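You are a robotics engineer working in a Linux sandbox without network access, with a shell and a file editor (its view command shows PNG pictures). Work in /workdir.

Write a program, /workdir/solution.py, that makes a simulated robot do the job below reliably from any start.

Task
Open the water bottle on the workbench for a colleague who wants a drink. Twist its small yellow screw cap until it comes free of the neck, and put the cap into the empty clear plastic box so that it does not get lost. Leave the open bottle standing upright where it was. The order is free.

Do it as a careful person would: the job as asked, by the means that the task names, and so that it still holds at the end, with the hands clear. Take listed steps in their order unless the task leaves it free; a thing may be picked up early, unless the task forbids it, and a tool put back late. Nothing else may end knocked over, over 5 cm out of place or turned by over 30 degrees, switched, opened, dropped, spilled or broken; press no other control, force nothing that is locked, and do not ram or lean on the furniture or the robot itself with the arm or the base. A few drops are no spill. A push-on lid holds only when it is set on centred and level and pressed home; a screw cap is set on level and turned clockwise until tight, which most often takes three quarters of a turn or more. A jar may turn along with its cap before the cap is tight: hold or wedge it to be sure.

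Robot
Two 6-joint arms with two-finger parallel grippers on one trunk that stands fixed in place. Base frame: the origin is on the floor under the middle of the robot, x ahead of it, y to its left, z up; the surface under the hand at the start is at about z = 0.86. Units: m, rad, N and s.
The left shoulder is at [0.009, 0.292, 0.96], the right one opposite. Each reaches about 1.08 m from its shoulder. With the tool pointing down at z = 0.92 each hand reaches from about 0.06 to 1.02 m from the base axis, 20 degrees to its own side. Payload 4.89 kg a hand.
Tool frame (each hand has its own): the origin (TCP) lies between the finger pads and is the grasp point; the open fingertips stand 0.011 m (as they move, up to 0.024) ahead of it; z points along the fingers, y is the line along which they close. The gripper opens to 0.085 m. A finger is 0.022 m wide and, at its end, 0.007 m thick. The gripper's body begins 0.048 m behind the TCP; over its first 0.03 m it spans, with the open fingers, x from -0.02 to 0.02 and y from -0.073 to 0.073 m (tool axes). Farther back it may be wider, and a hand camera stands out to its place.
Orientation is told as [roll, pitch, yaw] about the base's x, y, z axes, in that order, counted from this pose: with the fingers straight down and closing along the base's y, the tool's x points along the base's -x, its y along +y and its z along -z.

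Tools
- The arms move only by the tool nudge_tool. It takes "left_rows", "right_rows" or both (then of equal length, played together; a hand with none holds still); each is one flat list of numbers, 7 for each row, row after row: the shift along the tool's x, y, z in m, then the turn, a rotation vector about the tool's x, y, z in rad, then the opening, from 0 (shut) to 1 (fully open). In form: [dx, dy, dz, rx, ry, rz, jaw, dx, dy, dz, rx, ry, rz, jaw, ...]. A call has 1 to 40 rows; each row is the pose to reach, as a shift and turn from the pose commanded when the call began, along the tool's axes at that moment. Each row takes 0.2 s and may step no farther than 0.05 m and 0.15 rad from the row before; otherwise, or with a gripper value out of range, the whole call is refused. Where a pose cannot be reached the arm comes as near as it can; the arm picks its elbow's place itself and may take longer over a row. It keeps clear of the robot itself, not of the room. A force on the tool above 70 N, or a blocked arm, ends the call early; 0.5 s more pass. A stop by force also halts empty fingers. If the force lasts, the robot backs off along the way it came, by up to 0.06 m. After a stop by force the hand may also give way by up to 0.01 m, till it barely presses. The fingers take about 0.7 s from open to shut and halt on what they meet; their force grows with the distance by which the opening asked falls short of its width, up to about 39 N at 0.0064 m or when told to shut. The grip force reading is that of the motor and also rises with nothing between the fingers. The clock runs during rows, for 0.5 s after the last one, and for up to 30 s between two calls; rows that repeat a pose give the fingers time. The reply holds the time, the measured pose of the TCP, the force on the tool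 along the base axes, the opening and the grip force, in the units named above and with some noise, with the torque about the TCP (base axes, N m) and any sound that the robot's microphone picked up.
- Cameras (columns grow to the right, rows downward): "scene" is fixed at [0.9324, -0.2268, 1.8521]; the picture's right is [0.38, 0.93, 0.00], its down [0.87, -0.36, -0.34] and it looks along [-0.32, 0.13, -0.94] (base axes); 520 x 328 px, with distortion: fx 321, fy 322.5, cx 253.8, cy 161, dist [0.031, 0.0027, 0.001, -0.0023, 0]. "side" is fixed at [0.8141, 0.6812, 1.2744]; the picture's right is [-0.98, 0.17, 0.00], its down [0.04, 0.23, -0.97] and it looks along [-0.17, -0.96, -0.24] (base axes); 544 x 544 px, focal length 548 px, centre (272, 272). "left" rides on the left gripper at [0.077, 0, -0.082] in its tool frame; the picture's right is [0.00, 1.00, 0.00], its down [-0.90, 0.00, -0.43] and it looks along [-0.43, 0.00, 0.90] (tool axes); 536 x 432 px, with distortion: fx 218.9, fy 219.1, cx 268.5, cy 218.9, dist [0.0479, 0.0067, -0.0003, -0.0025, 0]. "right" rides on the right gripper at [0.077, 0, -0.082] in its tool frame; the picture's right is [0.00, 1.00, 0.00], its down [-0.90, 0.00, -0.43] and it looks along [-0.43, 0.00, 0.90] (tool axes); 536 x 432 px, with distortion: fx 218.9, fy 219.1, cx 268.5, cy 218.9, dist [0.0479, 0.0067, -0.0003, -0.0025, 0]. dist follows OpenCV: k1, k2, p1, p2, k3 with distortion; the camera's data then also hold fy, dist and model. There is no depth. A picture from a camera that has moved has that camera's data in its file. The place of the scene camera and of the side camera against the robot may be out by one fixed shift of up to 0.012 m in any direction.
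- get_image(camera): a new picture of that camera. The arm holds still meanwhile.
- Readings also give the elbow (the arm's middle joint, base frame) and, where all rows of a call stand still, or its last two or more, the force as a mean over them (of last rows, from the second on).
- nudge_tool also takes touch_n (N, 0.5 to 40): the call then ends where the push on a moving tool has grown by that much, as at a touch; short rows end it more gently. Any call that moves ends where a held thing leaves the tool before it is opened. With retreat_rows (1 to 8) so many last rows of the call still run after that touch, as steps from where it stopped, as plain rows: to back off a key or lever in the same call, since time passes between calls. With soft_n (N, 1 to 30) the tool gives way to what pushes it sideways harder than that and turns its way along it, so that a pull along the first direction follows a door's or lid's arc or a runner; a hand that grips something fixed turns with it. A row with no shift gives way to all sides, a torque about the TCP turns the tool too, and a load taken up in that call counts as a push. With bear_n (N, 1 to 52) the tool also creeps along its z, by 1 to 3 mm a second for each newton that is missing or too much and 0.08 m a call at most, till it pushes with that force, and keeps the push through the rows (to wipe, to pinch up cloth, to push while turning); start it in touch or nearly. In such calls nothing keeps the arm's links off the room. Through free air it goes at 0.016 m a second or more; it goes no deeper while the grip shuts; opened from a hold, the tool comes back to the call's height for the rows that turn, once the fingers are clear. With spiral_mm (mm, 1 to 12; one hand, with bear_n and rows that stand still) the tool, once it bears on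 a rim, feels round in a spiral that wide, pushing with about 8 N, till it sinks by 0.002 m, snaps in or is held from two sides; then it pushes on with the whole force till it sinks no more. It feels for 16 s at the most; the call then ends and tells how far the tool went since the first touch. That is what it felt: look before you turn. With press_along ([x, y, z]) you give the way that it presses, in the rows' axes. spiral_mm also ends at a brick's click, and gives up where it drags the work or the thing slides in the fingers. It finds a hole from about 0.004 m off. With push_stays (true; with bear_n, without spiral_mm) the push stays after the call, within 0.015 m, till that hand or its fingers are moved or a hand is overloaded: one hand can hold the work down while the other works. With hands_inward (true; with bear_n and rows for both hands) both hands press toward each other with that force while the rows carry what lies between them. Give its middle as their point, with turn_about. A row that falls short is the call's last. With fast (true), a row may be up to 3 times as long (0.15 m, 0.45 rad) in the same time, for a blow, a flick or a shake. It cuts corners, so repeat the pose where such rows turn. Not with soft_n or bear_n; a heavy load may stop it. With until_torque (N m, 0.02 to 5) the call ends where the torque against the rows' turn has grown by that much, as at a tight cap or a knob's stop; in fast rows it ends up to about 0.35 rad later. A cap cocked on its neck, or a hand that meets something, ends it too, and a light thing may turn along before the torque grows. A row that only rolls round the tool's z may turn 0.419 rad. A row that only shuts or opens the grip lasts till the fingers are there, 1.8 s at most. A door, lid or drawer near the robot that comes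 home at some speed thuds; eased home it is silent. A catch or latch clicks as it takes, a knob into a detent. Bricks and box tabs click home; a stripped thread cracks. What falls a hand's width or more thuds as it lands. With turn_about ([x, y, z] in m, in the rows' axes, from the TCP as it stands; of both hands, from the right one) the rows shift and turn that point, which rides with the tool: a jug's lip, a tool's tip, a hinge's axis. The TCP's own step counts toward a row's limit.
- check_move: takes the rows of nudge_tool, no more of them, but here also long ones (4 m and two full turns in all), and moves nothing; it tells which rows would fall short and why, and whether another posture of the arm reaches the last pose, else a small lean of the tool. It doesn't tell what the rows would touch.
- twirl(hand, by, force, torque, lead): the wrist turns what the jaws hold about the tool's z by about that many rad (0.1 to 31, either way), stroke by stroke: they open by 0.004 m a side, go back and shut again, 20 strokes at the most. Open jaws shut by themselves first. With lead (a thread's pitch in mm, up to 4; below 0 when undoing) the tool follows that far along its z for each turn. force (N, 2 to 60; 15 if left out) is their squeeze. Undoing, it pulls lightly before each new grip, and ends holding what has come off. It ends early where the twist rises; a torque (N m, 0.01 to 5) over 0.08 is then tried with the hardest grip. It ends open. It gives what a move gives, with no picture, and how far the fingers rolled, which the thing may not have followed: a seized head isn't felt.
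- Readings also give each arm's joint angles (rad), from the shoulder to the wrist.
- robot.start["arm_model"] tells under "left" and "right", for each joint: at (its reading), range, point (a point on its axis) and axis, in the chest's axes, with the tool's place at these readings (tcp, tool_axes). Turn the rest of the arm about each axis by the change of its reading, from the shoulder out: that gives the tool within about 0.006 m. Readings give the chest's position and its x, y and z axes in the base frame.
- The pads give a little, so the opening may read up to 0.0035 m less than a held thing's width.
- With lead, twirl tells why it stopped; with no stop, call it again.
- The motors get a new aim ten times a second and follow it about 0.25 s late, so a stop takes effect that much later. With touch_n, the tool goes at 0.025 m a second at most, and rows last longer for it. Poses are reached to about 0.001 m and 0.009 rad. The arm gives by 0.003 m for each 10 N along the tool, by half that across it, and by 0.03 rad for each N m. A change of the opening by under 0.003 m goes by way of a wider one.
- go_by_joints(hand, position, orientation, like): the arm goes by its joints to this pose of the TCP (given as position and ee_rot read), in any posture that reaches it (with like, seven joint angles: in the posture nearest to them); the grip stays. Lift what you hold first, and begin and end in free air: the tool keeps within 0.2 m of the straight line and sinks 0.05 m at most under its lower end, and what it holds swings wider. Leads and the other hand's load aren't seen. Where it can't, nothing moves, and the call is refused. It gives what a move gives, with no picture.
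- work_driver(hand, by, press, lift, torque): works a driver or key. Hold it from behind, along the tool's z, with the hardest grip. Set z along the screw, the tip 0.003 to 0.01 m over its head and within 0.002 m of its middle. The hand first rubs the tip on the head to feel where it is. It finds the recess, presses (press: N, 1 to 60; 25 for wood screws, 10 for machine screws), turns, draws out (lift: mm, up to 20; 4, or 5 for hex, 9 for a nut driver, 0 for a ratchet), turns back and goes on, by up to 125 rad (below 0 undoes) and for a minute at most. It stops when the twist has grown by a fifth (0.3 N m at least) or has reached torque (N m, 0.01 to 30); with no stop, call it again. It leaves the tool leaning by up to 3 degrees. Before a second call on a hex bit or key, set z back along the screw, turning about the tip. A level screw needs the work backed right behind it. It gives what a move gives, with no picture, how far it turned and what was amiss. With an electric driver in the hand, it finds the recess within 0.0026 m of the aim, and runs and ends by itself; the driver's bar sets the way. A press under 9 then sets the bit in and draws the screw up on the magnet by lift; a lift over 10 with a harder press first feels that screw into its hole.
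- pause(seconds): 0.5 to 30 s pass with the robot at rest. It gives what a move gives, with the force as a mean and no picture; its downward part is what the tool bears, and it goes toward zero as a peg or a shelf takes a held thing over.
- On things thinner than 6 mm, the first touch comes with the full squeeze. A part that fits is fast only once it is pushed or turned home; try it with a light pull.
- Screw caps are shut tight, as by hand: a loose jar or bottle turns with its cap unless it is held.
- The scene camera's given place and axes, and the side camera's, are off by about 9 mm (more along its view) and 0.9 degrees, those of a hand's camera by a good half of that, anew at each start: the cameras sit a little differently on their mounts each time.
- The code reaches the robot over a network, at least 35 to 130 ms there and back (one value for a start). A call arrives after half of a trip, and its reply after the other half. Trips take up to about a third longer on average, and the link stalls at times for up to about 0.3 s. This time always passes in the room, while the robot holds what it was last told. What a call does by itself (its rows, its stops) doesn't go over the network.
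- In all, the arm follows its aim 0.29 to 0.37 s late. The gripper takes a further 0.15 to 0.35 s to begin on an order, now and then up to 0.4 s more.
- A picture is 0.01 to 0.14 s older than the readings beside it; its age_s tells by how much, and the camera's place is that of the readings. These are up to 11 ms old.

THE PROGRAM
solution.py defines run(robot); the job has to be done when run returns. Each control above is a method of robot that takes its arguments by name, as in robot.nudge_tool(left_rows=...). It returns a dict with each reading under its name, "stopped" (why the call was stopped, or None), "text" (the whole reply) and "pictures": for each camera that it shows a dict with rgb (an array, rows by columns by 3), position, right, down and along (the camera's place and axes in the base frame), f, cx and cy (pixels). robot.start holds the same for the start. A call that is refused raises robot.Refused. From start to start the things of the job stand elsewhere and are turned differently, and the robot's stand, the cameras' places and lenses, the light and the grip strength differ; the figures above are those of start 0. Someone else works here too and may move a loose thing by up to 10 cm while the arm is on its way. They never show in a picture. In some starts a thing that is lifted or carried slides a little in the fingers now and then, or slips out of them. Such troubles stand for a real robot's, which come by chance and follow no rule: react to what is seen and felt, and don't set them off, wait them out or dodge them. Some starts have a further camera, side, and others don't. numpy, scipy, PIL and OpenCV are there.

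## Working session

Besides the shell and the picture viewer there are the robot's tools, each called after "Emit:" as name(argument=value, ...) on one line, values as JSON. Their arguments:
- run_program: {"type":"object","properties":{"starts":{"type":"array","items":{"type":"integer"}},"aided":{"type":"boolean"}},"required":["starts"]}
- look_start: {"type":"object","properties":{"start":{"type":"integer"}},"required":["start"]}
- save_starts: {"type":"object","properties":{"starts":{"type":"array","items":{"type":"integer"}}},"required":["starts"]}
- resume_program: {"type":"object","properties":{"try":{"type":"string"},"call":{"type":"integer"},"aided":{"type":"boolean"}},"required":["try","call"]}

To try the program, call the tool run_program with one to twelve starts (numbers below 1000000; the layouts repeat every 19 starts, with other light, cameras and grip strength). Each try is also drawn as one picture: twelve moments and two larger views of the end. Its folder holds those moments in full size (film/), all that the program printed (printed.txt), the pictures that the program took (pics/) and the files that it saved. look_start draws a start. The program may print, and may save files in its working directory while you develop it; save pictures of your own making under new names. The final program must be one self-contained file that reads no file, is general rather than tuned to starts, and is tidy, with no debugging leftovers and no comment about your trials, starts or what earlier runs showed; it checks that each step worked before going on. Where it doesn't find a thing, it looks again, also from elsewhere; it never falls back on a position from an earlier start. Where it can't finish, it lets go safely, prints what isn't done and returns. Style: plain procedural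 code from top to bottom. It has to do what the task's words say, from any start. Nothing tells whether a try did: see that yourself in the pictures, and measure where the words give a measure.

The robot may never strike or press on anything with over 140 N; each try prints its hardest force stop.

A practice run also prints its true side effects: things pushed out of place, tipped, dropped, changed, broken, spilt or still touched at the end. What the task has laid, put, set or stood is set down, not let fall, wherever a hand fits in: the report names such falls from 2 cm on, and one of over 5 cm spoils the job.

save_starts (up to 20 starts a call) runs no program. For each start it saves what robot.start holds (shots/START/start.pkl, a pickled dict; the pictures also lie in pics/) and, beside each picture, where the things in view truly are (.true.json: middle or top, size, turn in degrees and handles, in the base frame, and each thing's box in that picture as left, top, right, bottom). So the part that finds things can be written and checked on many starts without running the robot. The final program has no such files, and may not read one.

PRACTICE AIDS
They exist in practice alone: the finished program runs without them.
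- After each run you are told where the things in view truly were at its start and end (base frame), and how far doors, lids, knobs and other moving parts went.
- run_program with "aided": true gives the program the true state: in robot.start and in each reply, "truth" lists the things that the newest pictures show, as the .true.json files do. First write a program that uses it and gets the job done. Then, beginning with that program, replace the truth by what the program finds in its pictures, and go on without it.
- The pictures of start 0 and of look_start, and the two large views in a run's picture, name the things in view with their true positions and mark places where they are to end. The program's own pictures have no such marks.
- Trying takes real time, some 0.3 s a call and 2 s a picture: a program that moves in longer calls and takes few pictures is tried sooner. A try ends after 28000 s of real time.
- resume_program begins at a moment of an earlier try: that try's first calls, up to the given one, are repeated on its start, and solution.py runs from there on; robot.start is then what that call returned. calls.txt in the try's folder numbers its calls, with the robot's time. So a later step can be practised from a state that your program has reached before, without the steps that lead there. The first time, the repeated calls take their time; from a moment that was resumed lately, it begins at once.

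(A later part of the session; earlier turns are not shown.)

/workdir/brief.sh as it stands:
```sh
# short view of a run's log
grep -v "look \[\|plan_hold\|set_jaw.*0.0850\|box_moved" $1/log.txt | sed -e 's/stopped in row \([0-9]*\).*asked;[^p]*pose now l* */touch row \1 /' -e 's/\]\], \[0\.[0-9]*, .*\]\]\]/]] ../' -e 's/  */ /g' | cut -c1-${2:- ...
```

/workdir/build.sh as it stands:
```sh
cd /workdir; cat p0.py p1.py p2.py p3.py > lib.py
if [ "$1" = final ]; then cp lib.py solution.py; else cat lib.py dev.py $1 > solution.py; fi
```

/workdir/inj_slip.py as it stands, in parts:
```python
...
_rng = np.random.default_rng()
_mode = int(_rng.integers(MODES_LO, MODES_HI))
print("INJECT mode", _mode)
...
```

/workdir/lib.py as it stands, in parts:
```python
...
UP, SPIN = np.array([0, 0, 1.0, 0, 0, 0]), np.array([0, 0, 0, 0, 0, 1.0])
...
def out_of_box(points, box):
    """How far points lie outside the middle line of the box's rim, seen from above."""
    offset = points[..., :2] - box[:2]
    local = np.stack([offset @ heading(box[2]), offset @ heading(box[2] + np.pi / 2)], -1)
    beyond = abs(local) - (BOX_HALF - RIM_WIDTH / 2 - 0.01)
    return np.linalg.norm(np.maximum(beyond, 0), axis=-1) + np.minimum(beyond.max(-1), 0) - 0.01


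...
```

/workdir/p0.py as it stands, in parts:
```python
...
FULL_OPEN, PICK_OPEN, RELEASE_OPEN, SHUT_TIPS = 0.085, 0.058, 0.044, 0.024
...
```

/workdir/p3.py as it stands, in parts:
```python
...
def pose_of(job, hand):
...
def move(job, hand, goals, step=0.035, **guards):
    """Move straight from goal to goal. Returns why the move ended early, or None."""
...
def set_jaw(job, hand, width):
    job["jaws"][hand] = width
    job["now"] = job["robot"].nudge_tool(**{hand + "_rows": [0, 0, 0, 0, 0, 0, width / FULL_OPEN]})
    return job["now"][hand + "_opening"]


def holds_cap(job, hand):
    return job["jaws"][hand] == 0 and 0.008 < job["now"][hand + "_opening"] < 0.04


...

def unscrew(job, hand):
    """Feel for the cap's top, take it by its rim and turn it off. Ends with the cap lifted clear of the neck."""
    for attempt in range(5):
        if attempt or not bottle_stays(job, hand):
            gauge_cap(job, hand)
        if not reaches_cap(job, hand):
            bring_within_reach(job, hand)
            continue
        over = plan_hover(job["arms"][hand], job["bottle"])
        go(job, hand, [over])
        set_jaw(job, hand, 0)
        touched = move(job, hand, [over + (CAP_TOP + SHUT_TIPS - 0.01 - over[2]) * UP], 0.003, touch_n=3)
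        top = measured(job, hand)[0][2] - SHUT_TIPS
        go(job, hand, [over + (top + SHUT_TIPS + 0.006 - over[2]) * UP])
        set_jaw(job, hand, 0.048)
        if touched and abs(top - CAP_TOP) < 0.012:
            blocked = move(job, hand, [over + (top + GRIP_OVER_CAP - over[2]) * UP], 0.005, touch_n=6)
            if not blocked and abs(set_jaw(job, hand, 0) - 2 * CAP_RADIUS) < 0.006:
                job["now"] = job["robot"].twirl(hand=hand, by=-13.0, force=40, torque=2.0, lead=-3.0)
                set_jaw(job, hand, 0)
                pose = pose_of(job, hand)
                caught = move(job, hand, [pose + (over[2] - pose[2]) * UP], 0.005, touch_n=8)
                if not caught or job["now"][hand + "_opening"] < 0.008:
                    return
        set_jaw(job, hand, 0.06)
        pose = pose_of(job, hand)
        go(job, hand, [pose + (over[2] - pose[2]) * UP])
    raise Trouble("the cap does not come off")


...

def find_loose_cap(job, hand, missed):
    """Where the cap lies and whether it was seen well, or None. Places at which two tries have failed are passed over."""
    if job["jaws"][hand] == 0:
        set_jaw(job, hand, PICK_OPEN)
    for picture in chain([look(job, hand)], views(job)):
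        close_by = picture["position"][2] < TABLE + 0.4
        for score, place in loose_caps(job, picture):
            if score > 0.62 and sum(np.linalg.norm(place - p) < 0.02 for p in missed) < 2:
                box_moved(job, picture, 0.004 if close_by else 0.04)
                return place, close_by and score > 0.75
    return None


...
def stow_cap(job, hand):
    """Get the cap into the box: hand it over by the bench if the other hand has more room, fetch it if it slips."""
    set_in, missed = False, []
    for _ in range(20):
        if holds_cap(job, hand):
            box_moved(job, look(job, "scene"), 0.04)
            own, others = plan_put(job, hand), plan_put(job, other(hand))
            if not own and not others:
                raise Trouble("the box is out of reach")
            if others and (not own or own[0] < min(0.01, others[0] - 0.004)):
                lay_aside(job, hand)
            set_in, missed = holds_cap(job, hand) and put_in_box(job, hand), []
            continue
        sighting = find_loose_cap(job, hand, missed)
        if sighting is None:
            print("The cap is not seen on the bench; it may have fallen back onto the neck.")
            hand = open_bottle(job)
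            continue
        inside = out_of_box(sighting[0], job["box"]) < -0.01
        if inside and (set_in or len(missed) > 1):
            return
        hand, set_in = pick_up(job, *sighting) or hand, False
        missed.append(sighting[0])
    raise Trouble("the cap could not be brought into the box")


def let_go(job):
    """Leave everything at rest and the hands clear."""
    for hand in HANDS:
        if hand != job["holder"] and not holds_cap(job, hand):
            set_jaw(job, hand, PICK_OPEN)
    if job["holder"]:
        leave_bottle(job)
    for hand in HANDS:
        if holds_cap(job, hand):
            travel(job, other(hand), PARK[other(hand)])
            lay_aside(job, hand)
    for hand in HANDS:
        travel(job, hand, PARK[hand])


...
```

```bash
cd /workdir && sh brief.sh runs/015_start5 170 | sed -n '/INJECTED/,$p' | head -70; ls runs/015_start5/pics | grep png | head -40
```

```text
INJECTED drop
t=106.5 put_in_box -> False 
> find_loose_cap [left, []]
t=108.2 set_jaw [left, 0.0580] -> 0.0581 pos [0.8921, 0.0264, 1.017] F [0.6, 0.6, -0.1] open 0.0581
t=108.2 cap_sightings -> [[0.9606, [0.904 0.0177]]] 
t=108.2 box_sighting -> [0.9640, [0.9376 0.0299 1.7191]] 
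t=108.2 find_loose_cap -> [[0.904 0.0177], True] 
> pick_up [[0.904 0.0177], True]
t=108.2 pick_up -> None 
> find_loose_cap [left, [[0.904 0.0177]]]
t=108.2 cap_sightings -> [[0.9606, [0.904 0.0177]]] 
t=108.2 box_sighting -> [0.9638, [0.9376 0.0299 1.7191]] 
t=108.2 find_loose_cap -> [[0.904 0.0177], True] 
> pick_up [[0.904 0.0177], True]
t=108.2 pick_up -> None 
> find_loose_cap [left, [[0.904 0.0177], [0.904 0.0177]]]
t=108.2 cap_sightings -> [[0.9606, [0.904 0.0177]]] 
t=108.2 cap_sightings -> [[0.7088, [0.8981 0.0082]] .. 
t=108.2 cap_sightings -> [[0.9606, [0.904 0.0177]]] 
t=108.2 cap_sightings -> [[0.4549, [ 0.7849 -0.28 ]] .. 
t=117.0 move [left] -> None pos [0.3796, 0.4981, 1.2709] F [-0.5, -0.4, -0.5] open 0.0581
t=118.1 move [left] -> None pos [0.3799, 0.5005, 1.27] F [-1.1, 0.4, 0.6] open 0.0581
t=118.1 cap_sightings -> [[0.7762, [0.8972 0.0084]] .. 
t=121.6 move [left] -> None pos [0.4998, 0.1004, 1.2991] F [0.3, 0.5, 0.4] open 0.0581
t=121.6 cap_sightings -> [[0.4689, [ 0.4191 -0.2767]] .. 
t=124.1 move [left] -> None pos [0.7206, 0.1018, 1.2517] F [0.8, 0.0, 0.5] open 0.0581
t=125.2 move [left] -> None pos [0.7203, 0.0998, 1.2499] F [-0.5, -0.2, -0.1] open 0.0581
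t=125.2 cap_sightings -> [] 
t=129.0 move [left] -> None pos [0.7192, 0.0989, 1.2503] F [0.4, -0.8, -0.5] open 0.0581
t=129.0 cap_sightings -> [] 
t=135.5 move [left] -> None pos [0.72, 0.1001, 1.2503] F [-0.5, 0.5, -0.1] open 0.0581
t=135.5 cap_sightings -> [[0.6909, [0.9112 0.0103]] .. 
t=139.7 move [left] -> None pos [0.3797, 0.4991, 1.2676] F [-0.7, 0.7, -0.4] open 0.0581
t=140.8 move [left] -> None pos [0.3807, 0.4999, 1.2701] F [0.5, -0.3, 0.0] open 0.0581
t=144.2 move [right] -> None pos [0.5013, -0.1005, 1.2983] F [-0.3, -0.7, -0.1] open 0.0854
t=145.3 move [right] -> None pos [0.499, -0.1, 1.3004] F [0.5, 0.5, 1.1] open 0.0854
t=145.3 cap_sightings -> [[0.4356, [ 0.4197 -0.2727]] .. 
t=147.7 move [right] -> None pos [0.7196, -0.0994, 1.2499] F [-0.3, 0.1, -0.1] open 0.0854
t=147.7 cap_sightings -> [] 
t=151.6 move [right] -> None pos [0.7204, -0.1014, 1.2504] F [-0.7, -0.5, -0.9] open 0.0854
t=151.6 cap_sightings -> [[0.4746, [0.9117 0.0147]] .. 
t=158.1 move [right] -> None pos [0.7198, -0.1001, 1.2494] F [0.3, 0.7, -0.4] open 0.0854
t=158.1 cap_sightings -> [[0.8417, [0.9068 0.026 ]] .. 
t=162.4 move [right] -> None pos [0.3816, -0.5038, 1.2727] F [-0.9, -0.1, 0.9] open 0.0854
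t=163.5 move [right] -> None pos [0.3802, -0.4989, 1.2692] F [-0.4, -1.5, -0.4] open 0.0854
t=163.5 find_loose_cap -> None 
t=163.5 choose_twister -> left 
t=169.9 move [left] -> None pos [0.5977, -0.1275, 1.1351] F [-0.1, -0.8, -0.5] open 0.0581
t=169.9 cap_sightings -> [[0.3899, [ 0.6752 -0.2348]] .. 
t=173.7 move [left] -> None pos [0.5996, -0.1274, 1.1353] F [-0.5, -0.6, 0.0] open 0.0581
t=173.7 cap_sightings -> [[0.4016, [ 0.6248 -0.1988]] .. 
t=177.6 move [left] -> None pos [0.5987, -0.1281, 1.1358] F [-0.3, 0.6, -0.2] open 0.0581
t=177.6 cap_sightings -> [[0.4408, [ 0.7164 -0.1436]] .. 
t=181.3 move [left] -> None pos [0.5974, -0.1285, 1.1351] F [-0.6, -0.4, -0.8] open 0.0581
t=181.3 cap_sightings -> [[0.3963, [ 0.716 -0.176]] .. 
t=183.8 move [left] -> None pos [0.5988, -0.1279, 1.1374] F [0.4, -0.2, -0.3] open 0.0581
t=183.8 cap_sightings -> [[0.4354, [ 0.6961 -0.1485]] .. 
t=190.1 move [left] -> None pos [0.599, -0.1278, 1.1361] F [0.1, -0.5, -0.2] open 0.0581
t=190.1 cap_sightings -> [[0.3943, [ 0.6434 -0.2278]] .. 
> find_bottle [[]]
t=190.1 cap_sightings -> [[0.5385, [ 0.6461 -0.2409]] .. 
t=190.1 cap_sightings -> [[0.3953, [ 0.6434 -0.2276]] .. 
t=190.1 cap_sightings -> [[0.4447, [ 0.3704 -0.365 ]] .. 
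t=195.9 move [left] -> None pos [0.3786, 0.5008, 1.2674] F [-0.3, -0.3, -0.4] open 0.0581
t=197.0 move [left] -> None pos [0.38, 0.4997, 1.2701] F [-1.0, -0.1, 0.1] open 0.0581
t=197.0 cap_sightings -> [[0.4930, [ 0.8678 -0.022 ]] .. 
t=200.5 move [left] -> None pos [0.5023, 0.0982, 1.2976] F [0.8, 0.6, 0.0] open 0.0581
t=201.6 move [left] -> None pos [0.4998, 0.1001, 1.2998] F [1.1, -0.2, -0.4] open 0.0581
t=201.6 cap_sightings -> [[0.5673, [ 0.6358 -0.1304]] .. 
t=204.2 move [left] -> None pos [0.72, 0.1033, 1.2498] F [0.7, -0.4, 0.2] open 0.0581
000_left.png
000_right.png
000_scene.png
000_side.png
001_scene.png
002_scene.png
006_left.png
008_left.png
010_left.png
013_left.png
016_left.png
019_right.png
020_scene.png
021_left.png
023_left.png
026_left.png
029_left.png
048_right.png
052_scene.png
056_left.png
058_left.png
066_left.png
067_left.png
068_left.png
069_scene.png
070_left.png
071_right.png
075_scene.png
077_left.png
081_left.png
083_left.png
086_left.png
092_right.png
094_right.png
096_right.png
099_right.png
104_left.png
106_left.png
108_left.png
111_left.png
```

```bash
cd /workdir && sh brief.sh runs/015_start7 170 | sed -n '/INJECTED/,$p' | grep -v "box_sighting\| move \[[a-z]*\] -> None"; echo; sh brief.sh runs/015_start16 170 | sed -n '/INJECTED/,$p' | grep -v "box_sighting\| move \[[a-z]*\] -> None" | sed -n '/take_hold/,$p' | head -60
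```

```text
INJECTED drop
> leave_bottle []
t=89.7 set_jaw [left, 0.0670] -> 0.0678 pos [0.5905, 0.0223, 0.972] F [1.5, 0.1, 1.0] open 0.0678
t=93.2 collar_seen -> True 
t=95.7 leave_bottle -> True 
> find_loose_cap [right, []]
t=102.1 set_jaw [right, 0.0580] -> 0.0579 pos [0.5942, 0.0205, 1.1664] F [0.0, -0.1, -0.3] open 0.0579
t=102.1 cap_sightings -> [[0.4549, [0.52 0.008]] .. 
t=102.1 cap_sightings -> [[0.7806, [0.5842 0.094 ]] .. 
t=102.1 cap_sightings -> [[0.3959, [ 0.8092 -0.2092]]] 
t=102.1 cap_sightings -> [[0.4517, [0.5205 0.0081]] .. 
t=109.0 cap_sightings -> [[0.8913, [0.5801 0.0978]] .. 
t=113.8 cap_sightings -> [[0.4262, [ 0.4677 -0.2175]]] 
t=116.3 cap_sightings -> [[0.4089, [ 1.0993 -0.2274]]] 
t=120.2 cap_sightings -> [[0.3509, [0.5331 0.0136]] .. 
t=126.8 cap_sightings -> [[0.4142, [ 0.4706 -0.2189]] .. 
t=135.7 cap_sightings -> [[0.4678, [ 1.1084 -0.2382]] .. 
t=138.3 cap_sightings -> [[0.3988, [ 1.0955 -0.2383]]] 
t=142.3 cap_sightings -> [[0.4409, [ 0.463 -0.2254]] .. 
t=148.8 cap_sightings -> [[0.3539, [0.5137 0.1691]] .. 
t=153.2 find_loose_cap -> None 
t=153.2 choose_twister -> right 
t=159.9 cap_sightings -> [[0.8514, [0.5923 0.021 ]] .. 
t=161.3 cap_sightings -> [[0.8552, [0.5928 0.021 ]] .. 
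t=165.0 cap_sightings -> [[0.9471, [0.5937 0.0225]]] 
t=169.0 cap_sightings -> [[0.9462, [0.5943 0.0196]] .. 
t=172.7 cap_sightings -> [[0.9231, [0.5928 0.0184]] .. 
t=172.7 gauge_cap -> True bottle [0.5934 0.0204] shift [0.0051 0.004 0. ]
> take_hold [left]
t=177.8 cap_sightings -> [[0.6653, [0.6142 0.0104]]] 
t=177.8 gauge_camera -> None bottle [0.5934 0.0204] shift [ 0.0049 -0.0045 0.0008]
t=177.8 cap_sightings -> [[0.9285, [0.5933 0.0198]] .. 
t=181.2 cap_sightings -> [[0.9285, [0.5932 0.0197]] .. 
t=184.2 cap_sightings -> [[0.9305, [0.5935 0.0198]] .. 
t=186.0 set_jaw [left, 0.0700] -> 0.0706 pos [0.5896, 0.0219, 0.972] F [-0.3, -0.1, 0.1] open 0.0706
t=188.2 set_jaw [left, 0] -> 0.0602 pos [0.5893, 0.0224, 0.9724] F [-0.5, 0.5, 2.5] open 0.0602
t=188.2 take_hold -> True 
> unscrew [right]
t=188.2 cap_sightings -> [[0.9458, [0.5936 0.0196]] .. 
t=195.3 set_jaw [right, 0] -> 0.0000 pos [0.593, 0.0195, 1.1364] F [0.5, 0.4, -0.1] open 0.0
t=198.6 move [right] {'touch_n': 3} -> touch row 14 pos [0.5935, 0.02, 1.1032] F [0.3, -0.1, 0.3] open 0.0
t=201.6 set_jaw [right, 0.0480] -> 0.0476 pos [0.5935, 0.0203, 1.1095] F [-0.2, -0.1, 0.3] open 0.0476
t=203.3 move [right] {'touch_n': 6} -> None pos [0.5943, 0.0203, 1.0898] F [0.3, 0.6, -0.2] open 0.0476
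t=205.3 set_jaw [right, 0] -> 0.0315 pos [0.5944, 0.0201, 1.0899] F [0.6, -0.1, 0.1] open 0.0315
 ! twirl ['fingers rolled: -3.072', 'strokes: 4', 'stopped: it turns too hard, or the strokes slip, at about 1.24 N m'] [[0.4, 0.0, 0.2], 0.0585, [0.0, -0.4, -0.4], 0.047
t=242.1 set_jaw [right, 0] -> 0.0311 pos [0.5911, 0.0216, 1.0917] F [0.3, 0.0, 0.0] open 0.0311
t=243.3 move [right] {'touch_n': 8} -> touch row 3 pos [0.5912, 0.0217, 1.0933] F [-0.1, 0.2, 0.3] open 0.0311
t=244.9 set_jaw [right, 0.0600] -> 0.0604 pos [0.5914, 0.0217, 1.093] F [0.7, -0.6, 0.8] open 0.0604
t=250.4 cap_sightings -> [[0.9012, [0.5907 0.0215]] .. 
t=254.2 cap_sightings -> [[0.9557, [0.5904 0.0218]]] 
t=258.1 cap_sightings -> [[0.9491, [0.5902 0.0213]] .. 
t=261.9 cap_sightings -> [[0.9407, [0.5905 0.0208]] .. 
t=261.9 gauge_cap -> True bottle [0.5904 0.0213] shift [0.0053 0.004 0. ]
t=269.0 set_jaw [right, 0] -> 0.0000 pos [0.5904, 0.0219, 1.1356] F [-0.3, 0.3, -0.1] open 0.0
t=272.4 move [right] {'touch_n': 3} -> touch row 14 pos [0.5901, 0.0215, 1.1034] F [1.0, 1.3, 1.5] open 0.0
t=275.4 set_jaw [right, 0.0480] -> 0.0482 pos [0.591, 0.0209, 1.1097] F [0.9, -0.3, -0.3] open 0.0482
t=277.1 move [right] {'touch_n': 6} -> None pos [0.5896, 0.0217, 1.0901] F [0.5, -0.3, 0.6] open 0.0482
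t=278.7 set_jaw [right, 0] -> 0.0313 pos [0.5898, 0.0217, 1.0904] F [0.3, -2.0, 0.5] open 0.0313
 ! twirl ['fingers rolled: -5.76', 'strokes: 3', 'stopped: it has come off its thread and is still held'] [[1.7, 0.1, 0.1], 0.0585, [-0.3, -0.3, 0.0], 0.0316]
t=305.9 set_jaw [right, 0] -> 0.0316 pos [0.5907, 0.0214, 1.0981] F [-0.5, 0.3, -0.3] open 0.0316
t=308.4 move [right] {'touch_n': 8} -> None pos [0.5913, 0.0214, 1.1363] F [0.2, 0.6, 0.0] open 0.0316
t=308.4 unscrew -> None 
> leave_bottle []
t=309.8 set_jaw [left, 0.0670] -> 0.0668 pos [0.5897, 0.0221, 0.9727] F [-0.7, -0.1, -0.2] open 0.0668
t=313.4 collar_seen -> True 
t=315.9 leave_bottle -> True 
> put_in_box [right]
t=337.1 move [right] {'touch_n': 4} -> touch row 22 pos [0.9143, -0.1734, 0.8905] F [0.2, -0.1, 0.8] open 0.0316
t=338.9 set_jaw [right, 0.0440] -> 0.0443 pos [0.9143, -0.1734, 0.8905] F [0.5, 0.1, 0.1] open 0.0443
t=341.2 set_down -> True 
t=341.2 put_in_box -> True 
> find_loose_cap [right, []]
t=341.2 cap_sightings -> [[0.9755, [ 0.9134 -0.1702]] .. 
t=341.2 find_loose_cap -> [[ 0.9134 -0.1702], True] 
> let_go []
t=343.3 set_jaw [left, 0.0580] -> 0.0579 pos [0.3798, 0.5003, 1.2701] F [0.3, -0.2, -0.1] open 0.0579
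t=344.7 set_jaw [right, 0.0580] -> 0.0584 pos [0.9126, -0.1791, 0.9872] F [-1.2, -0.6, -0.8] open 0.0584
t=350.9 let_go -> None 

> take_hold [left]
t=188.9 cap_sightings -> [[0.7601, [ 0.5289 -0.1781]]] 
t=188.9 gauge_camera -> None bottle [ 0.5083 -0.1653] shift [ 0.0083 -0.0028 0.0016]
t=188.9 cap_sightings -> [[0.9300, [ 0.5076 -0.1657]] .. 
t=193.2 cap_sightings -> [[0.9236, [ 0.5074 -0.1658]] .. 
t=196.1 cap_sightings -> [[0.9296, [ 0.5076 -0.1656]] .. 
t=197.5 set_jaw [left, 0.0700] -> 0.0697 pos [0.5059, -0.1635, 0.9708] F [0.6, 0.2, -0.3] open 0.0697
t=199.8 set_jaw [left, 0] -> 0.0585 pos [0.506, -0.1634, 0.9712] F [-0.8, -0.3, -0.1] open 0.0585
t=199.8 take_hold -> True 
> unscrew [right]
t=199.8 cap_sightings -> [[0.8593, [ 0.5088 -0.1663]] .. 
t=206.4 set_jaw [right, 0] -> 0.0000 pos [0.5082, -0.1655, 1.1371] F [0.2, 0.7, -0.3] open 0.0
t=209.6 move [right] {'touch_n': 3} -> touch row 14 pos [0.5089, -0.165, 1.1032] F [0.1, 0.2, 1.8] open 0.0
t=212.3 set_jaw [right, 0.0480] -> 0.0481 pos [0.5078, -0.1659, 1.1096] F [1.2, 0.1, 0.5] open 0.0481
t=214.1 move [right] {'touch_n': 6} -> None pos [0.5084, -0.1648, 1.0893] F [-0.3, -0.7, 0.2] open 0.0481
t=216.3 set_jaw [right, 0] -> 0.0318 pos [0.5086, -0.1656, 1.0896] F [-0.2, -0.7, 0.1] open 0.0318
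 ! twirl ['fingers rolled: -3.054', 'strokes: 4', 'stopped: it turns too hard, or the strokes slip, at about 1.14 N m'] [[0.2, 0.3, -0.2], 0.0585, [0.1, 0.3, -0.2], 0.046
t=254.9 set_jaw [right, 0] -> 0.0311 pos [0.5086, -0.1663, 1.0908] F [0.4, -0.4, 0.3] open 0.0311
t=256.1 move [right] {'touch_n': 8} -> touch row 3 pos [0.5084, -0.1669, 1.0922] F [0.1, -0.1, -0.3] open 0.0311
t=257.7 set_jaw [right, 0.0600] -> 0.0601 pos [0.5085, -0.167, 1.0921] F [-0.8, -0.7, 0.6] open 0.0601
t=265.9 cap_sightings -> [[0.8037, [ 0.5084 -0.1674]] .. 
t=269.6 cap_sightings -> [[0.9158, [ 0.5076 -0.1667]] .. 
t=273.5 cap_sightings -> [[0.9198, [ 0.5088 -0.1674]] .. 
t=277.2 cap_sightings -> [[0.9131, [ 0.5081 -0.1676]] .. 
t=277.2 gauge_cap -> True bottle [ 0.5082 -0.1673] shift [-0.0008 0.0026 0. ]
t=284.4 set_jaw [right, 0] -> 0.0002 pos [0.5078, -0.1671, 1.1357] F [-0.2, -0.2, -0.6] open 0.0002
t=287.7 move [right] {'touch_n': 3} -> touch row 14 pos [0.5085, -0.1679, 1.1036] F [0.0, 0.9, 0.8] open 0.0002
t=290.6 set_jaw [right, 0.0480] -> 0.0488 pos [0.5074, -0.166, 1.1089] F [0.3, 0.2, 0.9] open 0.0488
t=292.4 move [right] {'touch_n': 6} -> None pos [0.5085, -0.1687, 1.0908] F [-0.3, -0.5, 0.5] open 0.0488
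t=293.9 set_jaw [right, 0] -> 0.0314 pos [0.5082, -0.1678, 1.0918] F [-0.4, 2.8, 0.8] open 0.0314
 ! twirl ['fingers rolled: -5.76', 'strokes: 3', 'stopped: it has come off its thread and is still held'] [[-1.5, 0.3, 0.8], 0.0585, [0.4, 0.0, -1.1], 0.0311]
t=321.1 set_jaw [right, 0] -> 0.0311 pos [0.5075, -0.166, 1.0983] F [-0.3, 0.0, 0.0] open 0.0311
t=323.6 move [right] {'touch_n': 8} -> None pos [0.5079, -0.1653, 1.1374] F [0.4, 0.0, 0.1] open 0.0311
t=323.6 unscrew -> None 
> leave_bottle []
t=325.0 set_jaw [left, 0.0670] -> 0.0668 pos [0.5055, -0.164, 0.971] F [0.2, 0.5, -1.3] open 0.0668
t=328.7 collar_seen -> True 
t=331.1 leave_bottle -> True 
> put_in_box [right]
> find_box []
t=349.4 find_box -> None 
t=361.6 move [right] {'touch_n': 4} -> touch row 22 pos [0.5065, 0.241, 0.89] F [-0.9, 0.8, 1.8] open 0.0311
t=363.0 set_jaw [right, 0.0440] -> 0.0438 pos [0.5058, 0.2402, 0.89] F [-0.2, 1.4, -0.1] open 0.0438
t=366.4 set_down -> True 
t=366.4 put_in_box -> True 
> find_loose_cap [right, []]
t=366.4 cap_sightings -> [[0.9646, [0.5026 0.2393]]] 
t=366.4 find_loose_cap -> [[0.5026 0.2393], True] 
> let_go []
t=368.0 set_jaw [left, 0.0580] -> 0.0579 pos [0.3791, 0.5009, 1.2702] F [0.0, 0.5, 0.2] open 0.0579
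t=369.3 set_jaw [right, 0.0580] -> 0.0580 pos [0.5057, 0.2406, 0.9861] F [0.0, 0.8, 0.6] open 0.058
t=376.0 let_go -> None 
```

```bash
cd /workdir && python3 - <<'EOF'
s=open('p3.py').read()
s=s.replace('''def unscrew(job, hand):
''','''def lift_cap(job, hand, height):
    """Pull the gripped cap up lightly. Returns False if the thread still holds it."""
    pose = pose_of(job, hand)
    caught = move(job, hand, [pose + (height - pose[2]) * UP], 0.005, touch_n=8)
    return not caught or job["now"][hand + "_opening"] < 0.008


def unscrew(job, hand):
''')
s=s.replace('''                job["now"] = job["robot"].twirl(hand=hand, by=-13.0, force=40, torque=2.0, lead=-3.0)
                set_jaw(job, hand, 0)
                pose = pose_of(job, hand)
                caught = move(job, hand, [pose + (over[2] - pose[2]) * UP], 0.005, touch_n=8)
                if not caught or job["now"][hand + "_opening"] < 0.008:
                    return
''','''                if job["cap off"] and lift_cap(job, hand, over[2]):
                    return
                job["now"] = job["robot"].twirl(hand=hand, by=-13.0, force=40, torque=2.0, lead=-3.0)
                set_jaw(job, hand, 0)
                if lift_cap(job, hand, over[2]):
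                    return
''')
s=s.replace('''    """Where the cap lies and whether it was seen well, or None. Places at which two tries have failed are passed over."""''',
'''    """Where the cap lies and whether it was seen well, or None. Places outside the box at which two tries have failed
    are passed over."""''')
s=s.replace('''            if score > 0.62 and sum(np.linalg.norm(place - p) < 0.02 for p in missed) < 2:
''','''            if score > 0.62 and (in_box(job, place) or sum(np.linalg.norm(place - p) < 0.02 for p in missed) < 2):
''')
s=s.replace('''        inside = out_of_box(sighting[0], job["box"]) < -0.01
        if inside and (set_in or len(missed) > 1):
''','''        if in_box(job, sighting[0]) and (set_in or len(missed) > 1):
''')
s=s.replace('''def find_loose_cap(job, hand, missed):
''','''def in_box(job, place):
    return out_of_box(place, job["box"]) < -0.01


def find_loose_cap(job, hand, missed):
''')
open('p3.py','w').write(s)
EOF
sed -e 's/MODES_LO/1/;s/MODES_HI/3/' inj_slip.py > inj_tmp.py; sh build.sh inj_tmp.py; for s in 1 4 13; do sh brief.sh runs/015_start$s 170 | grep "twirl\|touch_n"; echo; done
```

```text
t=48.9 move [left] {'touch_n': 3} -> touch row 15 pos [0.688, -0.0109, 1.1003] F [-0.7, 0.3, 1.0] open 0.0001
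t=53.4 move [left] {'touch_n': 6} -> None pos [0.6873, -0.0111, 1.0874] F [0.3, 0.6, 0.4] open 0.0478
 ! twirl ['fingers rolled: -5.76', 'strokes: 3', 'stopped: it has come off its thread and is still held'] [[-0.4, 0.8, 0.7], 0.0311, [0.1, -0.8, 0.3], 0.0591]
t=83.2 move [left] {'touch_n': 8} -> None pos [0.688, -0.0111, 1.1363] F [-0.6, 0.0, 0.2] open 0.0311
t=210.2 move [left] {'touch_n': 3} -> touch row 14 pos [0.6872, -0.0115, 1.1034] F [0.1, -0.7, 1.0] open 0.0001
t=214.9 move [left] {'touch_n': 6} -> None pos [0.6866, -0.0121, 1.0906] F [-0.1, -0.6, -0.6] open 0.0479
 ! twirl ['fingers rolled: -5.76', 'strokes: 3', 'stopped: it has come off its thread and is still held'] [[0.0, -0.5, 0.3], 0.0312, [-0.6, -0.3, 0.1], 0.0586]
t=246.3 move [left] {'touch_n': 8} -> None pos [0.685, -0.0106, 1.1367] F [-0.9, 0.4, -1.1] open 0.0312
t=275.9 move [left] {'touch_n': 4} -> touch row 23 pos [0.9212, 0.0601, 0.891] F [0.1, 0.3, 0.7] open 0.0312

t=49.9 move [right] {'touch_n': 3} -> touch row 14 pos [0.5139, -0.0839, 1.1003] F [-0.4, 0.9, 0.6] open 0.0
t=54.1 move [right] {'touch_n': 6} -> None pos [0.5139, -0.0837, 1.0879] F [0.6, -0.4, 0.7] open 0.0477
 ! twirl ['fingers rolled: -5.76', 'strokes: 3', 'stopped: it has come off its thread and is still held'] [[0.2, 0.0, -0.1], 0.06, [-0.1, 0.3, 0.1], 0.0315]
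t=82.2 move [right] {'touch_n': 8} -> None pos [0.5149, -0.0837, 1.1362] F [-0.2, -0.5, -0.8] open 0.0315
t=204.2 move [right] {'touch_n': 3} -> touch row 13 pos [0.5134, -0.0832, 1.1038] F [0.6, 0.4, 0.7] open 0.0
t=208.7 move [right] {'touch_n': 6} -> None pos [0.5146, -0.0849, 1.0909] F [-0.6, 0.0, -1.3] open 0.0481
 ! twirl ['fingers rolled: -5.76', 'strokes: 3', 'stopped: it has come off its thread and is still held'] [[0.2, 0.4, 0.2], 0.0587, [-0.6, 0.3, -0.5], 0.0313]
t=239.4 move [right] {'touch_n': 8} -> None pos [0.5104, -0.0833, 1.1371] F [-0.7, 0.6, -0.3] open 0.0313
t=267.2 move [right] {'touch_n': 4} -> touch row 22 pos [0.8627, -0.0901, 0.8897] F [0.3, -0.1, -0.7] open 0.0313

t=52.0 move [right] {'touch_n': 3} -> touch row 14 pos [0.5775, -0.1598, 1.1] F [-0.2, 0.1, 1.3] open 0.0
t=56.5 move [right] {'touch_n': 6} -> None pos [0.5771, -0.1605, 1.0872] F [-0.5, -0.5, -0.1] open 0.0479
 ! twirl ['fingers rolled: -5.76', 'strokes: 3', 'stopped: it has come off its thread and is still held'] [[0.2, 0.9, 0.4], 0.0593, [0.0, 0.3, 0.2], 0.0311]
t=86.7 move [right] {'touch_n': 8} -> None pos [0.5789, -0.161, 1.1348] F [-0.8, -0.8, -0.4] open 0.0311
t=208.1 move [right] {'touch_n': 3} -> touch row 14 pos [0.5786, -0.1606, 1.1032] F [0.0, 0.3, 1.0] open 0.0
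t=212.6 move [right] {'touch_n': 6} -> None pos [0.5794, -0.1617, 1.0922] F [-0.2, 0.3, -0.9] open 0.0485
 ! twirl ['fingers rolled: -2.618', 'strokes: 2', 'stopped: it has come off its thread and is still held'] [[-1.1, -1.6, 0.3], 0.0587, [1.1, 0.3, -0.4], 0.0313]
t=227.6 move [right] {'touch_n': 8} -> None pos [0.577, -0.1605, 1.136] F [0.7, -0.2, 0.1] open 0.0313
t=252.5 move [right] {'touch_n': 4} -> touch row 22 pos [0.7456, -0.1642, 0.8912] F [-0.7, 0.3, 0.4] open 0.0313
```

Emit:
run_program(starts=[1,4,7,16,13,9])

```text
start 1: the program ran to its end; ended at 364 s after 148 calls; force stops 0; side effects: none; picture: runs/016_start1/film.png
truly, at the start (base frame, m): water bottle middle [0.687, -0.011, 0.966], turned 158.0 degrees; lid middle [0.687, -0.011, 1.07], turned 158.0 degrees; plastic box middle [0.922, 0.058, 0.893], turned 87.0 degrees
truly, at the end (base frame, m): water bottle middle [0.688, -0.01, 0.966], turned 166.0 degrees; lid middle [0.948, 0.051, 0.87], turned 162.0 degrees; plastic box middle [0.922, 0.058, 0.893], turned 87.0 degrees
truly, parts that move: spray trigger turns from 0 (shut) to 17 (open) degrees: -0 at the start, -0 to -0 on the way, -0 at the end
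INJECT mode 2
The cap is not seen on the bench; it may have fallen back onto the neck.
Done: the bottle stands open and its cap lies in the box.

start 4: the program ran to its end; ended at 350 s after 147 calls; force stops 0; side effects: none; picture: runs/016_start4/film.png
truly, at the start (base frame, m): water bottle middle [0.515, -0.083, 0.966], turned 60.0 degrees; lid middle [0.515, -0.083, 1.07], turned 60.0 degrees; plastic box middle [0.866, -0.088, 0.893], turned -111.0 degrees
truly, at the end (base frame, m): water bottle middle [0.518, -0.086, 0.966], turned 75.0 degrees; lid middle [0.858, -0.095, 0.87], turned 94.0 degrees; plastic box middle [0.866, -0.088, 0.893], turned -111.0 degrees
truly, parts that move: spray trigger turns from 0 (shut) to 17 (open) degrees: -0 at the start, -0 to -0 on the way, -0 at the end
INJECT mode 2
The cap is not seen on the bench; it may have fallen back onto the neck.
Done: the bottle stands open and its cap lies in the box.

start 7: the program ran to its end; ended at 291 s after 129 calls; force stops 0; side effects: none; picture: runs/016_start7/film.png
truly, at the start (base frame, m): water bottle middle [0.594, 0.02, 0.966], turned 121.0 degrees; lid middle [0.594, 0.02, 1.07], turned 121.0 degrees; plastic box middle [0.919, -0.173, 0.893], turned -63.0 degrees
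truly, at the end (base frame, m): water bottle middle [0.594, 0.019, 0.966], turned 122.0 degrees; lid middle [0.917, -0.174, 0.87], turned 72.0 degrees; plastic box middle [0.919, -0.173, 0.893], turned -63.0 degrees
truly, parts that move: kitchen scale tare button slides from 0 (shut) to 2 (open) mm: -0 at the start, -0 to -0 on the way, -0 at the end; spray trigger turns from 0 (shut) to 17 (open) degrees: -0 at the start, -0 to -0 on the way, -0 at the end
INJECT mode 1
The cap is not seen on the bench; it may have fallen back onto the neck.
Done: the bottle stands open and its cap lies in the box.

start 16: the program ran to its end; ended at 267 s after 136 calls; force stops 0; side effects: none; picture: runs/016_start16/film.png
truly, at the start (base frame, m): water bottle middle [0.509, -0.164, 0.966], turned -74.0 degrees; lid middle [0.509, -0.164, 1.07], turned -74.0 degrees; plastic box middle [0.509, 0.243, 0.893], turned 45.0 degrees
truly, at the end (base frame, m): water bottle middle [0.509, -0.165, 0.966], turned -76.0 degrees; lid middle [0.508, 0.234, 0.87], turned -76.0 degrees; plastic box middle [0.509, 0.243, 0.893], turned 45.0 degrees
truly, parts that move: spray trigger turns from 0 (shut) to 17 (open) degrees: -0 at the start, -0 to -0 on the way, -0 at the end; kitchen scale tare button slides from 0 (shut) to 2 (open) mm: -0 at the start, -0 to -0 on the way, -0 at the end; third drawer cabinet drawer slides from 0 (shut) to 395 (open) mm: 0 at the start, 0 to 0 on the way, 0 at the end
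INJECT mode 2
The cap is not seen on the bench; it may have fallen back onto the neck.
Done: the bottle stands open and its cap lies in the box.

start 13: the program ran to its end; ended at 346 s after 164 calls; force stops 0; side effects: none; picture: runs/016_start13/film.png
truly, at the start (base frame, m): water bottle middle [0.579, -0.16, 0.966], turned -42.0 degrees; lid middle [0.579, -0.16, 1.07], turned -42.0 degrees; plastic box middle [0.746, -0.162, 0.893], turned -86.0 degrees
truly, at the end (base frame, m): water bottle middle [0.583, -0.166, 0.966], turned -45.0 degrees; lid middle [0.745, -0.164, 0.87], turned 68.0 degrees; plastic box middle [0.746, -0.162, 0.893], turned -86.0 degrees
truly, parts that move: spray trigger turns from 0 (shut) to 17 (open) degrees: -0 at the start, -0 to -0 on the way, -0 at the end
INJECT mode 1
The cap is not seen on the bench; it may have fallen back onto the neck.
Done: the bottle stands open and its cap lies in the box.

start 9: the program ran to its end; ended at 346 s after 152 calls; force stops 0; side effects: none; picture: runs/016_start9/film.png
truly, at the start (base frame, m): water bottle middle [0.518, 0.186, 0.966], turned 38.0 degrees; lid middle [0.518, 0.186, 1.07], turned 38.0 degrees; plastic box middle [0.611, -0.056, 0.893], turned -55.0 degrees; kitchen scale tare button middle [0.657, 0.408, 0.879], slid to -0.0 (shut 0.0, open 0.002)
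truly, at the end (base frame, m): water bottle middle [0.518, 0.185, 0.966], turned 50.0 degrees; lid middle [0.606, -0.057, 0.87], turned 76.0 degrees; plastic box middle [0.611, -0.056, 0.893], turned -55.0 degrees
truly, parts that move: kitchen scale tare button slides from 0 (shut) to 2 (open) mm: -0 at the start, -0 to -0 on the way, -0 at the end; spray trigger turns from 0 (shut) to 17 (open) degrees: -0 at the start, -0 to -0 on the way, -0 at the end
INJECT mode 2
The cap is not seen on the bench; it may have fallen back onto the neck.
Done: the bottle stands open and its cap lies in the box.
```

```bash
cd /workdir && for s in 1 4 7 16 13 9; do echo == $s; sh brief.sh runs/016_start$s 190 | sed -n '/INJECTED/,$p' | grep "twirl\|touch_n\|heard"; done
```

```text
== 1
t=196.8 move [left] {'touch_n': 3} -> touch row 14 pos [0.6874, -0.0114, 1.1034] F [-0.2, 0.3, 0.6] open 0.0
t=201.3 move [left] {'touch_n': 6} -> None pos [0.6865, -0.0124, 1.0895] F [-0.6, -0.1, 0.3] open 0.0485
t=204.8 move [left] {'touch_n': 8} -> touch row 3 i pos [0.6873, -0.0117, 1.0922] F [-0.5, -0.5, 0.2] open 0.0306
 ! twirl ['fingers rolled: -6.196', 'strokes: 5', 'stopped: it turns too hard, or the strokes slip, at about 1.23 N m'] [[0.2, 0.3, -0.2], 0.0473, [-0.6, -1.0, -4.3], 0.0583]
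t=258.3 move [left] {'touch_n': 8} -> touch row 4 i pos [0.6855, -0.0131, 1.099] F [-0.4, 0.0, 0.5] open 0.0312
t=287.4 move [left] {'touch_n': 3} -> touch row 14 pos [0.685, -0.0132, 1.1049] F [1.1, 0.7, -0.3] open 0.0
t=291.9 move [left] {'touch_n': 6} -> None pos [0.6853, -0.0125, 1.0928] F [-0.2, -0.4, 0.5] open 0.0474
t=295.4 move [left] {'touch_n': 8} -> touch row 4 i pos [0.6858, -0.0124, 1.0956] F [-0.2, 0.7, -0.8] open 0.0313
 ! twirl ['fingers rolled: -5.76', 'strokes: 3', 'stopped: it has come off its thread and is still held'] [[0.3, 0.4, 0.4], 0.0313, [-0.9, 0.3, -3.4], 0.0583]
t=326.3 move [left] {'touch_n': 8} -> None pos [0.6879, -0.0123, 1.1362] F [0.0, -0.6, -0.3] open 0.0313
t=351.7 move [left] {'touch_n': 4} -> touch row 22 pos [0.9427, 0.0537, 0.8946] F [-0.1, -0.1, 1.1] open 0.0313
== 4
t=202.2 move [right] {'touch_n': 3} -> touch row 13 pos [0.5147, -0.0833, 1.1033] F [0.1, 0.1, 0.8] open 0.0
t=206.4 move [right] {'touch_n': 6} -> None pos [0.5148, -0.0834, 1.0895] F [-0.1, 0.0, 0.2] open 0.0484
t=209.7 move [right] {'touch_n': 8} -> touch row 3 pos [0.5147, -0.0839, 1.0902] F [0.1, -1.0, -1.4] open 0.0315
 ! twirl ['fingers rolled: -3.089', 'strokes: 4', 'stopped: it turns too hard, or the strokes slip, at about 1.28 N m'] [[-0.8, -0.2, -3.4], 0.0582, [0.1, -0.6, 0.3], 0.0478]
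t=248.3 move [right] {'touch_n': 8} -> touch row 3 pos [0.5149, -0.0829, 1.0954] F [-0.5, 0.1, -0.6] open 0.0315
t=277.2 move [right] {'touch_n': 3} -> touch row 13 pos [0.5138, -0.0837, 1.1057] F [0.4, -0.3, -0.1] open 0.0
t=281.7 move [right] {'touch_n': 6} -> None pos [0.5134, -0.0832, 1.0924] F [0.0, 0.3, -0.3] open 0.0481
t=284.5 move [right] {'touch_n': 8} -> touch row 3 pos [0.5131, -0.0838, 1.096] F [-0.6, 0.2, 0.3] open 0.0313
 ! twirl ['fingers rolled: -5.76', 'strokes: 3', 'stopped: it has come off its thread and is still held'] [[0.8, -0.1, -4.0], 0.0582, [-0.3, -1.0, -0.6], 0.0313]
t=312.5 move [right] {'touch_n': 8} -> None pos [0.5065, -0.0808, 1.1362] F [1.0, -0.2, 0.7] open 0.0313
t=337.1 move [right] {'touch_n': 4} -> touch row 21 pos [0.8612, -0.0923, 0.8907] F [0.2, 0.2, 0.9] open 0.0313
== 7
t=212.1 move [right] {'touch_n': 3} -> touch row 14 pos [0.5941, 0.0195, 1.1034] F [0.8, 0.0, 0.8] open 0.0
t=216.8 move [right] {'touch_n': 6} -> None pos [0.5943, 0.0194, 1.0905] F [0.0, -0.3, -0.5] open 0.0476
t=219.6 move [right] {'touch_n': 8} -> touch row 3 pos [0.5943, 0.019, 1.0916] F [0.1, -0.4, 0.0] open 0.0319
 ! twirl ['fingers rolled: -5.76', 'strokes: 3', 'stopped: it has come off its thread and is still held'] [[-1.1, 0.0, -3.5], 0.0601, [1.1, 0.5, -0.6], 0.0319]
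t=249.4 move [right] {'touch_n': 8} -> None pos [0.5974, 0.0188, 1.1353] F [0.0, -0.2, 1.1] open 0.0319
t=276.9 move [right] {'touch_n': 4} -> touch row 22 pos [0.9147, -0.1737, 0.8913] F [-0.7, 1.2, 1.4] open 0.0319
== 16
t=205.5 move [right] {'touch_n': 3} -> touch row 12 pos [0.5054, -0.1633, 1.1103] F [0.4, 0.2, 1.1] open 0.0
t=209.9 move [right] {'touch_n': 6} -> None pos [0.5066, -0.1639, 1.0978] F [0.1, -0.3, -0.4] open 0.0484
t=214.7 move [right] {'touch_n': 8} -> None pos [0.5065, -0.1645, 1.1356] F [0.1, -0.2, -0.3] open 0.0323
t=252.7 move [right] {'touch_n': 4} -> touch row 20 pos [0.5041, 0.2357, 0.9009] F [0.6, 0.0, 0.9] open 0.0323
== 13
t=213.8 move [right] {'touch_n': 3} -> touch row 13 pos [0.5794, -0.16, 1.1035] F [0.2, -0.5, 0.5] open 0.0
t=218.3 move [right] {'touch_n': 6} -> None pos [0.5772, -0.1599, 1.0912] F [0.0, -1.4, -0.3] open 0.0486
t=221.2 move [right] {'touch_n': 8} -> touch row 3 pos [0.5778, -0.1603, 1.0936] F [-0.4, -0.1, 0.9] open 0.0315
 ! twirl ['fingers rolled: -1.902', 'strokes: 3', 'stopped: it turns too hard, or the strokes slip, at about 1.27 N m'] [[-0.4, -0.5, -2.8], 0.0589, [-0.1, -0.8, -0.2], 0.0473]
t=244.5 move [right] {'touch_n': 8} -> touch row 3 pos [0.578, -0.159, 1.0969] F [-1.3, -0.1, -0.3] open 0.0311
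t=270.4 move [right] {'touch_n': 3} -> touch row 13 pos [0.5765, -0.1583, 1.1048] F [0.0, 0.1, 0.5] open 0.0
t=274.9 move [right] {'touch_n': 6} -> None pos [0.5755, -0.1599, 1.0917] F [0.0, 0.1, 1.1] open 0.0489
t=278.6 move [right] {'touch_n': 8} -> touch row 3 pos [0.5757, -0.1596, 1.0954] F [-0.6, 0.8, 0.1] open 0.0312
 ! twirl ['fingers rolled: -5.76', 'strokes: 3', 'stopped: it has come off its thread and is still held'] [[-1.3, 0.4, -4.0], 0.0589, [2.1, -0.4, 0.7], 0.0312]
t=307.4 move [right] {'touch_n': 8} -> None pos [0.5774, -0.159, 1.1359] F [0.7, -0.2, -0.2] open 0.0312
t=333.2 move [right] {'touch_n': 4} -> touch row 22 pos [0.7453, -0.1642, 0.8899] F [1.1, 0.1, 1.5] open 0.0312
== 9
t=197.9 move [left] {'touch_n': 3} -> touch row 13 pos [0.5185, 0.1844, 1.1034] F [0.0, -0.5, 1.4] open 0.0
t=202.1 move [left] {'touch_n': 6} -> None pos [0.5188, 0.183, 1.0905] F [0.5, -0.4, -0.1] open 0.048
t=204.9 move [left] {'touch_n': 8} -> touch row 3 i pos [0.5196, 0.184, 1.0922] F [-0.9, 0.1, 0.3] open 0.0316
 ! twirl ['fingers rolled: -3.508', 'strokes: 4', 'stopped: it turns too hard, or the strokes slip, at about 1.40 N m'] [[-0.7, -0.2, -0.2], 0.0473, [0.4, 0.1, -2.5], 0.0582]
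t=244.3 move [left] {'touch_n': 8} -> touch row 3 i pos [0.5161, 0.1808, 1.0972] F [0.0, -0.6, -0.4] open 0.0313
t=272.0 move [left] {'touch_n': 3} -> touch row 14 pos [0.5161, 0.1799, 1.104] F [-0.2, 0.1, 0.6] open 0.0
t=276.2 move [left] {'touch_n': 6} -> None pos [0.5165, 0.18, 1.0908] F [0.2, -0.3, -0.3] open 0.049
t=278.9 move [left] {'touch_n': 8} -> touch row 3 i pos [0.516, 0.1794, 1.094] F [-0.4, 1.0, -0.2] open 0.0311
 ! twirl ['fingers rolled: -5.76', 'strokes: 3', 'stopped: it has come off its thread and is still held'] [[-0.4, 0.6, -0.2], 0.0311, [0.9, 0.0, -4.1], 0.0582]
t=306.7 move [left] {'touch_n': 8} -> None pos [0.5162, 0.1799, 1.1366] F [0.1, 0.1, 0.7] open 0.0311
t=333.8 move [left] {'touch_n': 4} -> touch row 23 pos [0.607, -0.0561, 0.8875] F [0.2, -0.6, 1.1] open 0.0311
```

```bash
cd /workdir && python3 - <<'EOF'
s=open('p3.py').read()
s=s.replace('''        if hand != job["holder"] and not holds_cap(job, hand):
            set_jaw(job, hand, PICK_OPEN)
''','''        if hand != job["holder"] and not (job["cap off"] and holds_cap(job, hand)):
            set_jaw(job, hand, PICK_OPEN)
''')
open('p3.py','w').write(s)
EOF
sh build.sh final; wc -l solution.py; awk 'length>120 {print FILENAME": "FNR": "length": "$0}' p0.py p1.py p2.py p3.py; python3 -m pyflakes solution.py 2>&1 | head; python3 -m pycodestyle --max-line-length=125 solution.py 2>&1 | head -3
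python3 - <<'EOF'
import ast,re
src=open('/workdir/solution.py').read()
t=ast.parse(src)
names=[n.name for n in t.body if isinstance(n,(ast.FunctionDef,ast.ClassDef))]
for n in t.body:
    if isinstance(n,ast.Assign):
        for x in ast.walk(n.targets[0]):
            if isinstance(x,ast.Name): names.append(x.id)
print([n for n in names if len(re.findall(r'\b'+n+r'\b',src))<2])
print([n.name for n in t.body if isinstance(n,ast.FunctionDef) and not ast.get_docstring(n)])
EOF
```

```text
964 solution.py
p1.py: 8: 121:     matrix = np.array([[picture["f"], 0, picture["cx"]], [0, picture.get("fy", picture["f"]), picture["cy"]], [0, 0, 1]])
p1.py: 54: 128:     masks += [((red > 0.88) | clipped) & (((yellow > 0.22) & (red < 1.25)) | ((bright > least) & (red < 1.1) & (yellow > -0.5)))
p1.py: 72: 121:         blob = cv2.convexHull(np.vstack([pixels + d for d in ((.4, 0), (-.4, 0), (0, .4), (0, -.4))]).astype(np.float32))
p1.py: 85: 127:         found.append((fit * np.interp(hue, [0.8, 0.94, 1.15, 1.25], [0.6, 1, 1, 0.6]) * np.interp(depth, [0.1, 0.35], [0.6, 1])
p1.py: 130: 122:     """The best match for the box's rim: (score, [x, y, yaw]). The camera may sit a little nearer or farther than told."""
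p1.py: 135: 133:     return max((match_rim({**picture, "position": picture["position"] + nearer * sight}, tones, box[:2], 0.015, 0.00206, yaws, empty)
p2.py: 47: 121:     """For each pose: balls that fill arm and hand, the ease of the pose (below 0: out of reach) and the wrist's roll."""
p2.py: 67: 123:     ease = np.min([arm["upper"] + arm["fore"] - 0.004 - span, far - 0.17, 0.2 * (bend - 0.35), 0.1 * (2.9 - abs(roll))], 0)
p2.py: 69: 127:     rods = [(arm["base"] + 0 * shoulder, arm["base"] + shoulder, 0.07, 2), (arm["base"] + shoulder, elbow + shoulder, 0.06, 6),
p2.py: 73: 124:     centres = [a + (b - a) * t for a, b, _, n in rods for t in np.linspace(0, 1, n)] + [tcp + axes @ b for b in hand[:, :3]]
p2.py: 184: 122:     sweep = [[*hover[:2], z, 0, 0, yaw] for z in (hover[2], CAP_TOP + GRIP_OVER_CAP) for yaw in np.arange(12) * np.pi / 6]
p3.py: 25: 122:         rows = np.column_stack([(part[:, :3] - position) @ axes, Rotation.from_matrix(axes.T @ axes_of(part)).as_rotvec(),
p3.py: 90: 121:         for x, z, lean, yaw in ((0.5, 1.3, 0, 0), (0.72, 1.25, 0.3, 0), (0.72, 1.25, 0.3, 1.6), (0.72, 1.25, 0.3, -1.6)):
p3.py: 135: 123:     """Hover over the bottle and roll the wrist until the cap, whose top may glare, is seen. Returns its place, or None."""
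p3.py: 207: 136:             if np.linalg.norm(unit(np.append(place, TABLE) - picture["position"]) - unit(to_collar)) * np.linalg.norm(to_collar) > 0.02]
p3.py: 214: 123:     bare = ((abs(r / (g + 0.01) - 1) < 0.12) & (abs(b / (g + 0.01) - 1.05) < 0.25) & (abs(g - 1) < 0.4)).astype(np.float32)
p3.py: 271: 131:                     and gap_to_box(balls, job["box"]).min() > 0.008 and out_of_box(way, job["box"]).min() > BOTTLE_RADIUS + 0.015):
p3.py: 277: 124:     """Stand the bottle where it was, open the hand gently and draw it back. Returns whether the bottle is seen to stand."""
p3.py: 392: 132:         near = [(score, p) for score, p in loose_caps(job, picture) if np.linalg.norm(p - place) < (0.13 if score > 0.65 else 0.04)]
p3.py: 505: 126:            "bottle": None, "bottle shift": np.zeros(2), "box": None, "holder": None, "cap off": False, "bottle stands": False}
python3.13: No module named pyflakes
python3.13: No module named pycodestyle
['run']
['unit', 'lens', 'to_pixels', 'to_level', 'against_wood', 'middle_of', 'cap_outline', 'match_rim', 'other', 'heading', 'bearing_to', 'axes_of', 'arm_sizes', 'gap_between', 'gap_to_robot', 'gap_to_box', 'gap_to_bottle', 'gap_to_table', 'steps_along', 'reaches_cap', 'plan_pick', 'plan_put', 'measured', 'pose_of', 'set_jaw', 'holds_cap', 'look', 'find_bottle', 'find_box', 'bottle_stays', 'in_box', 'run']
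```

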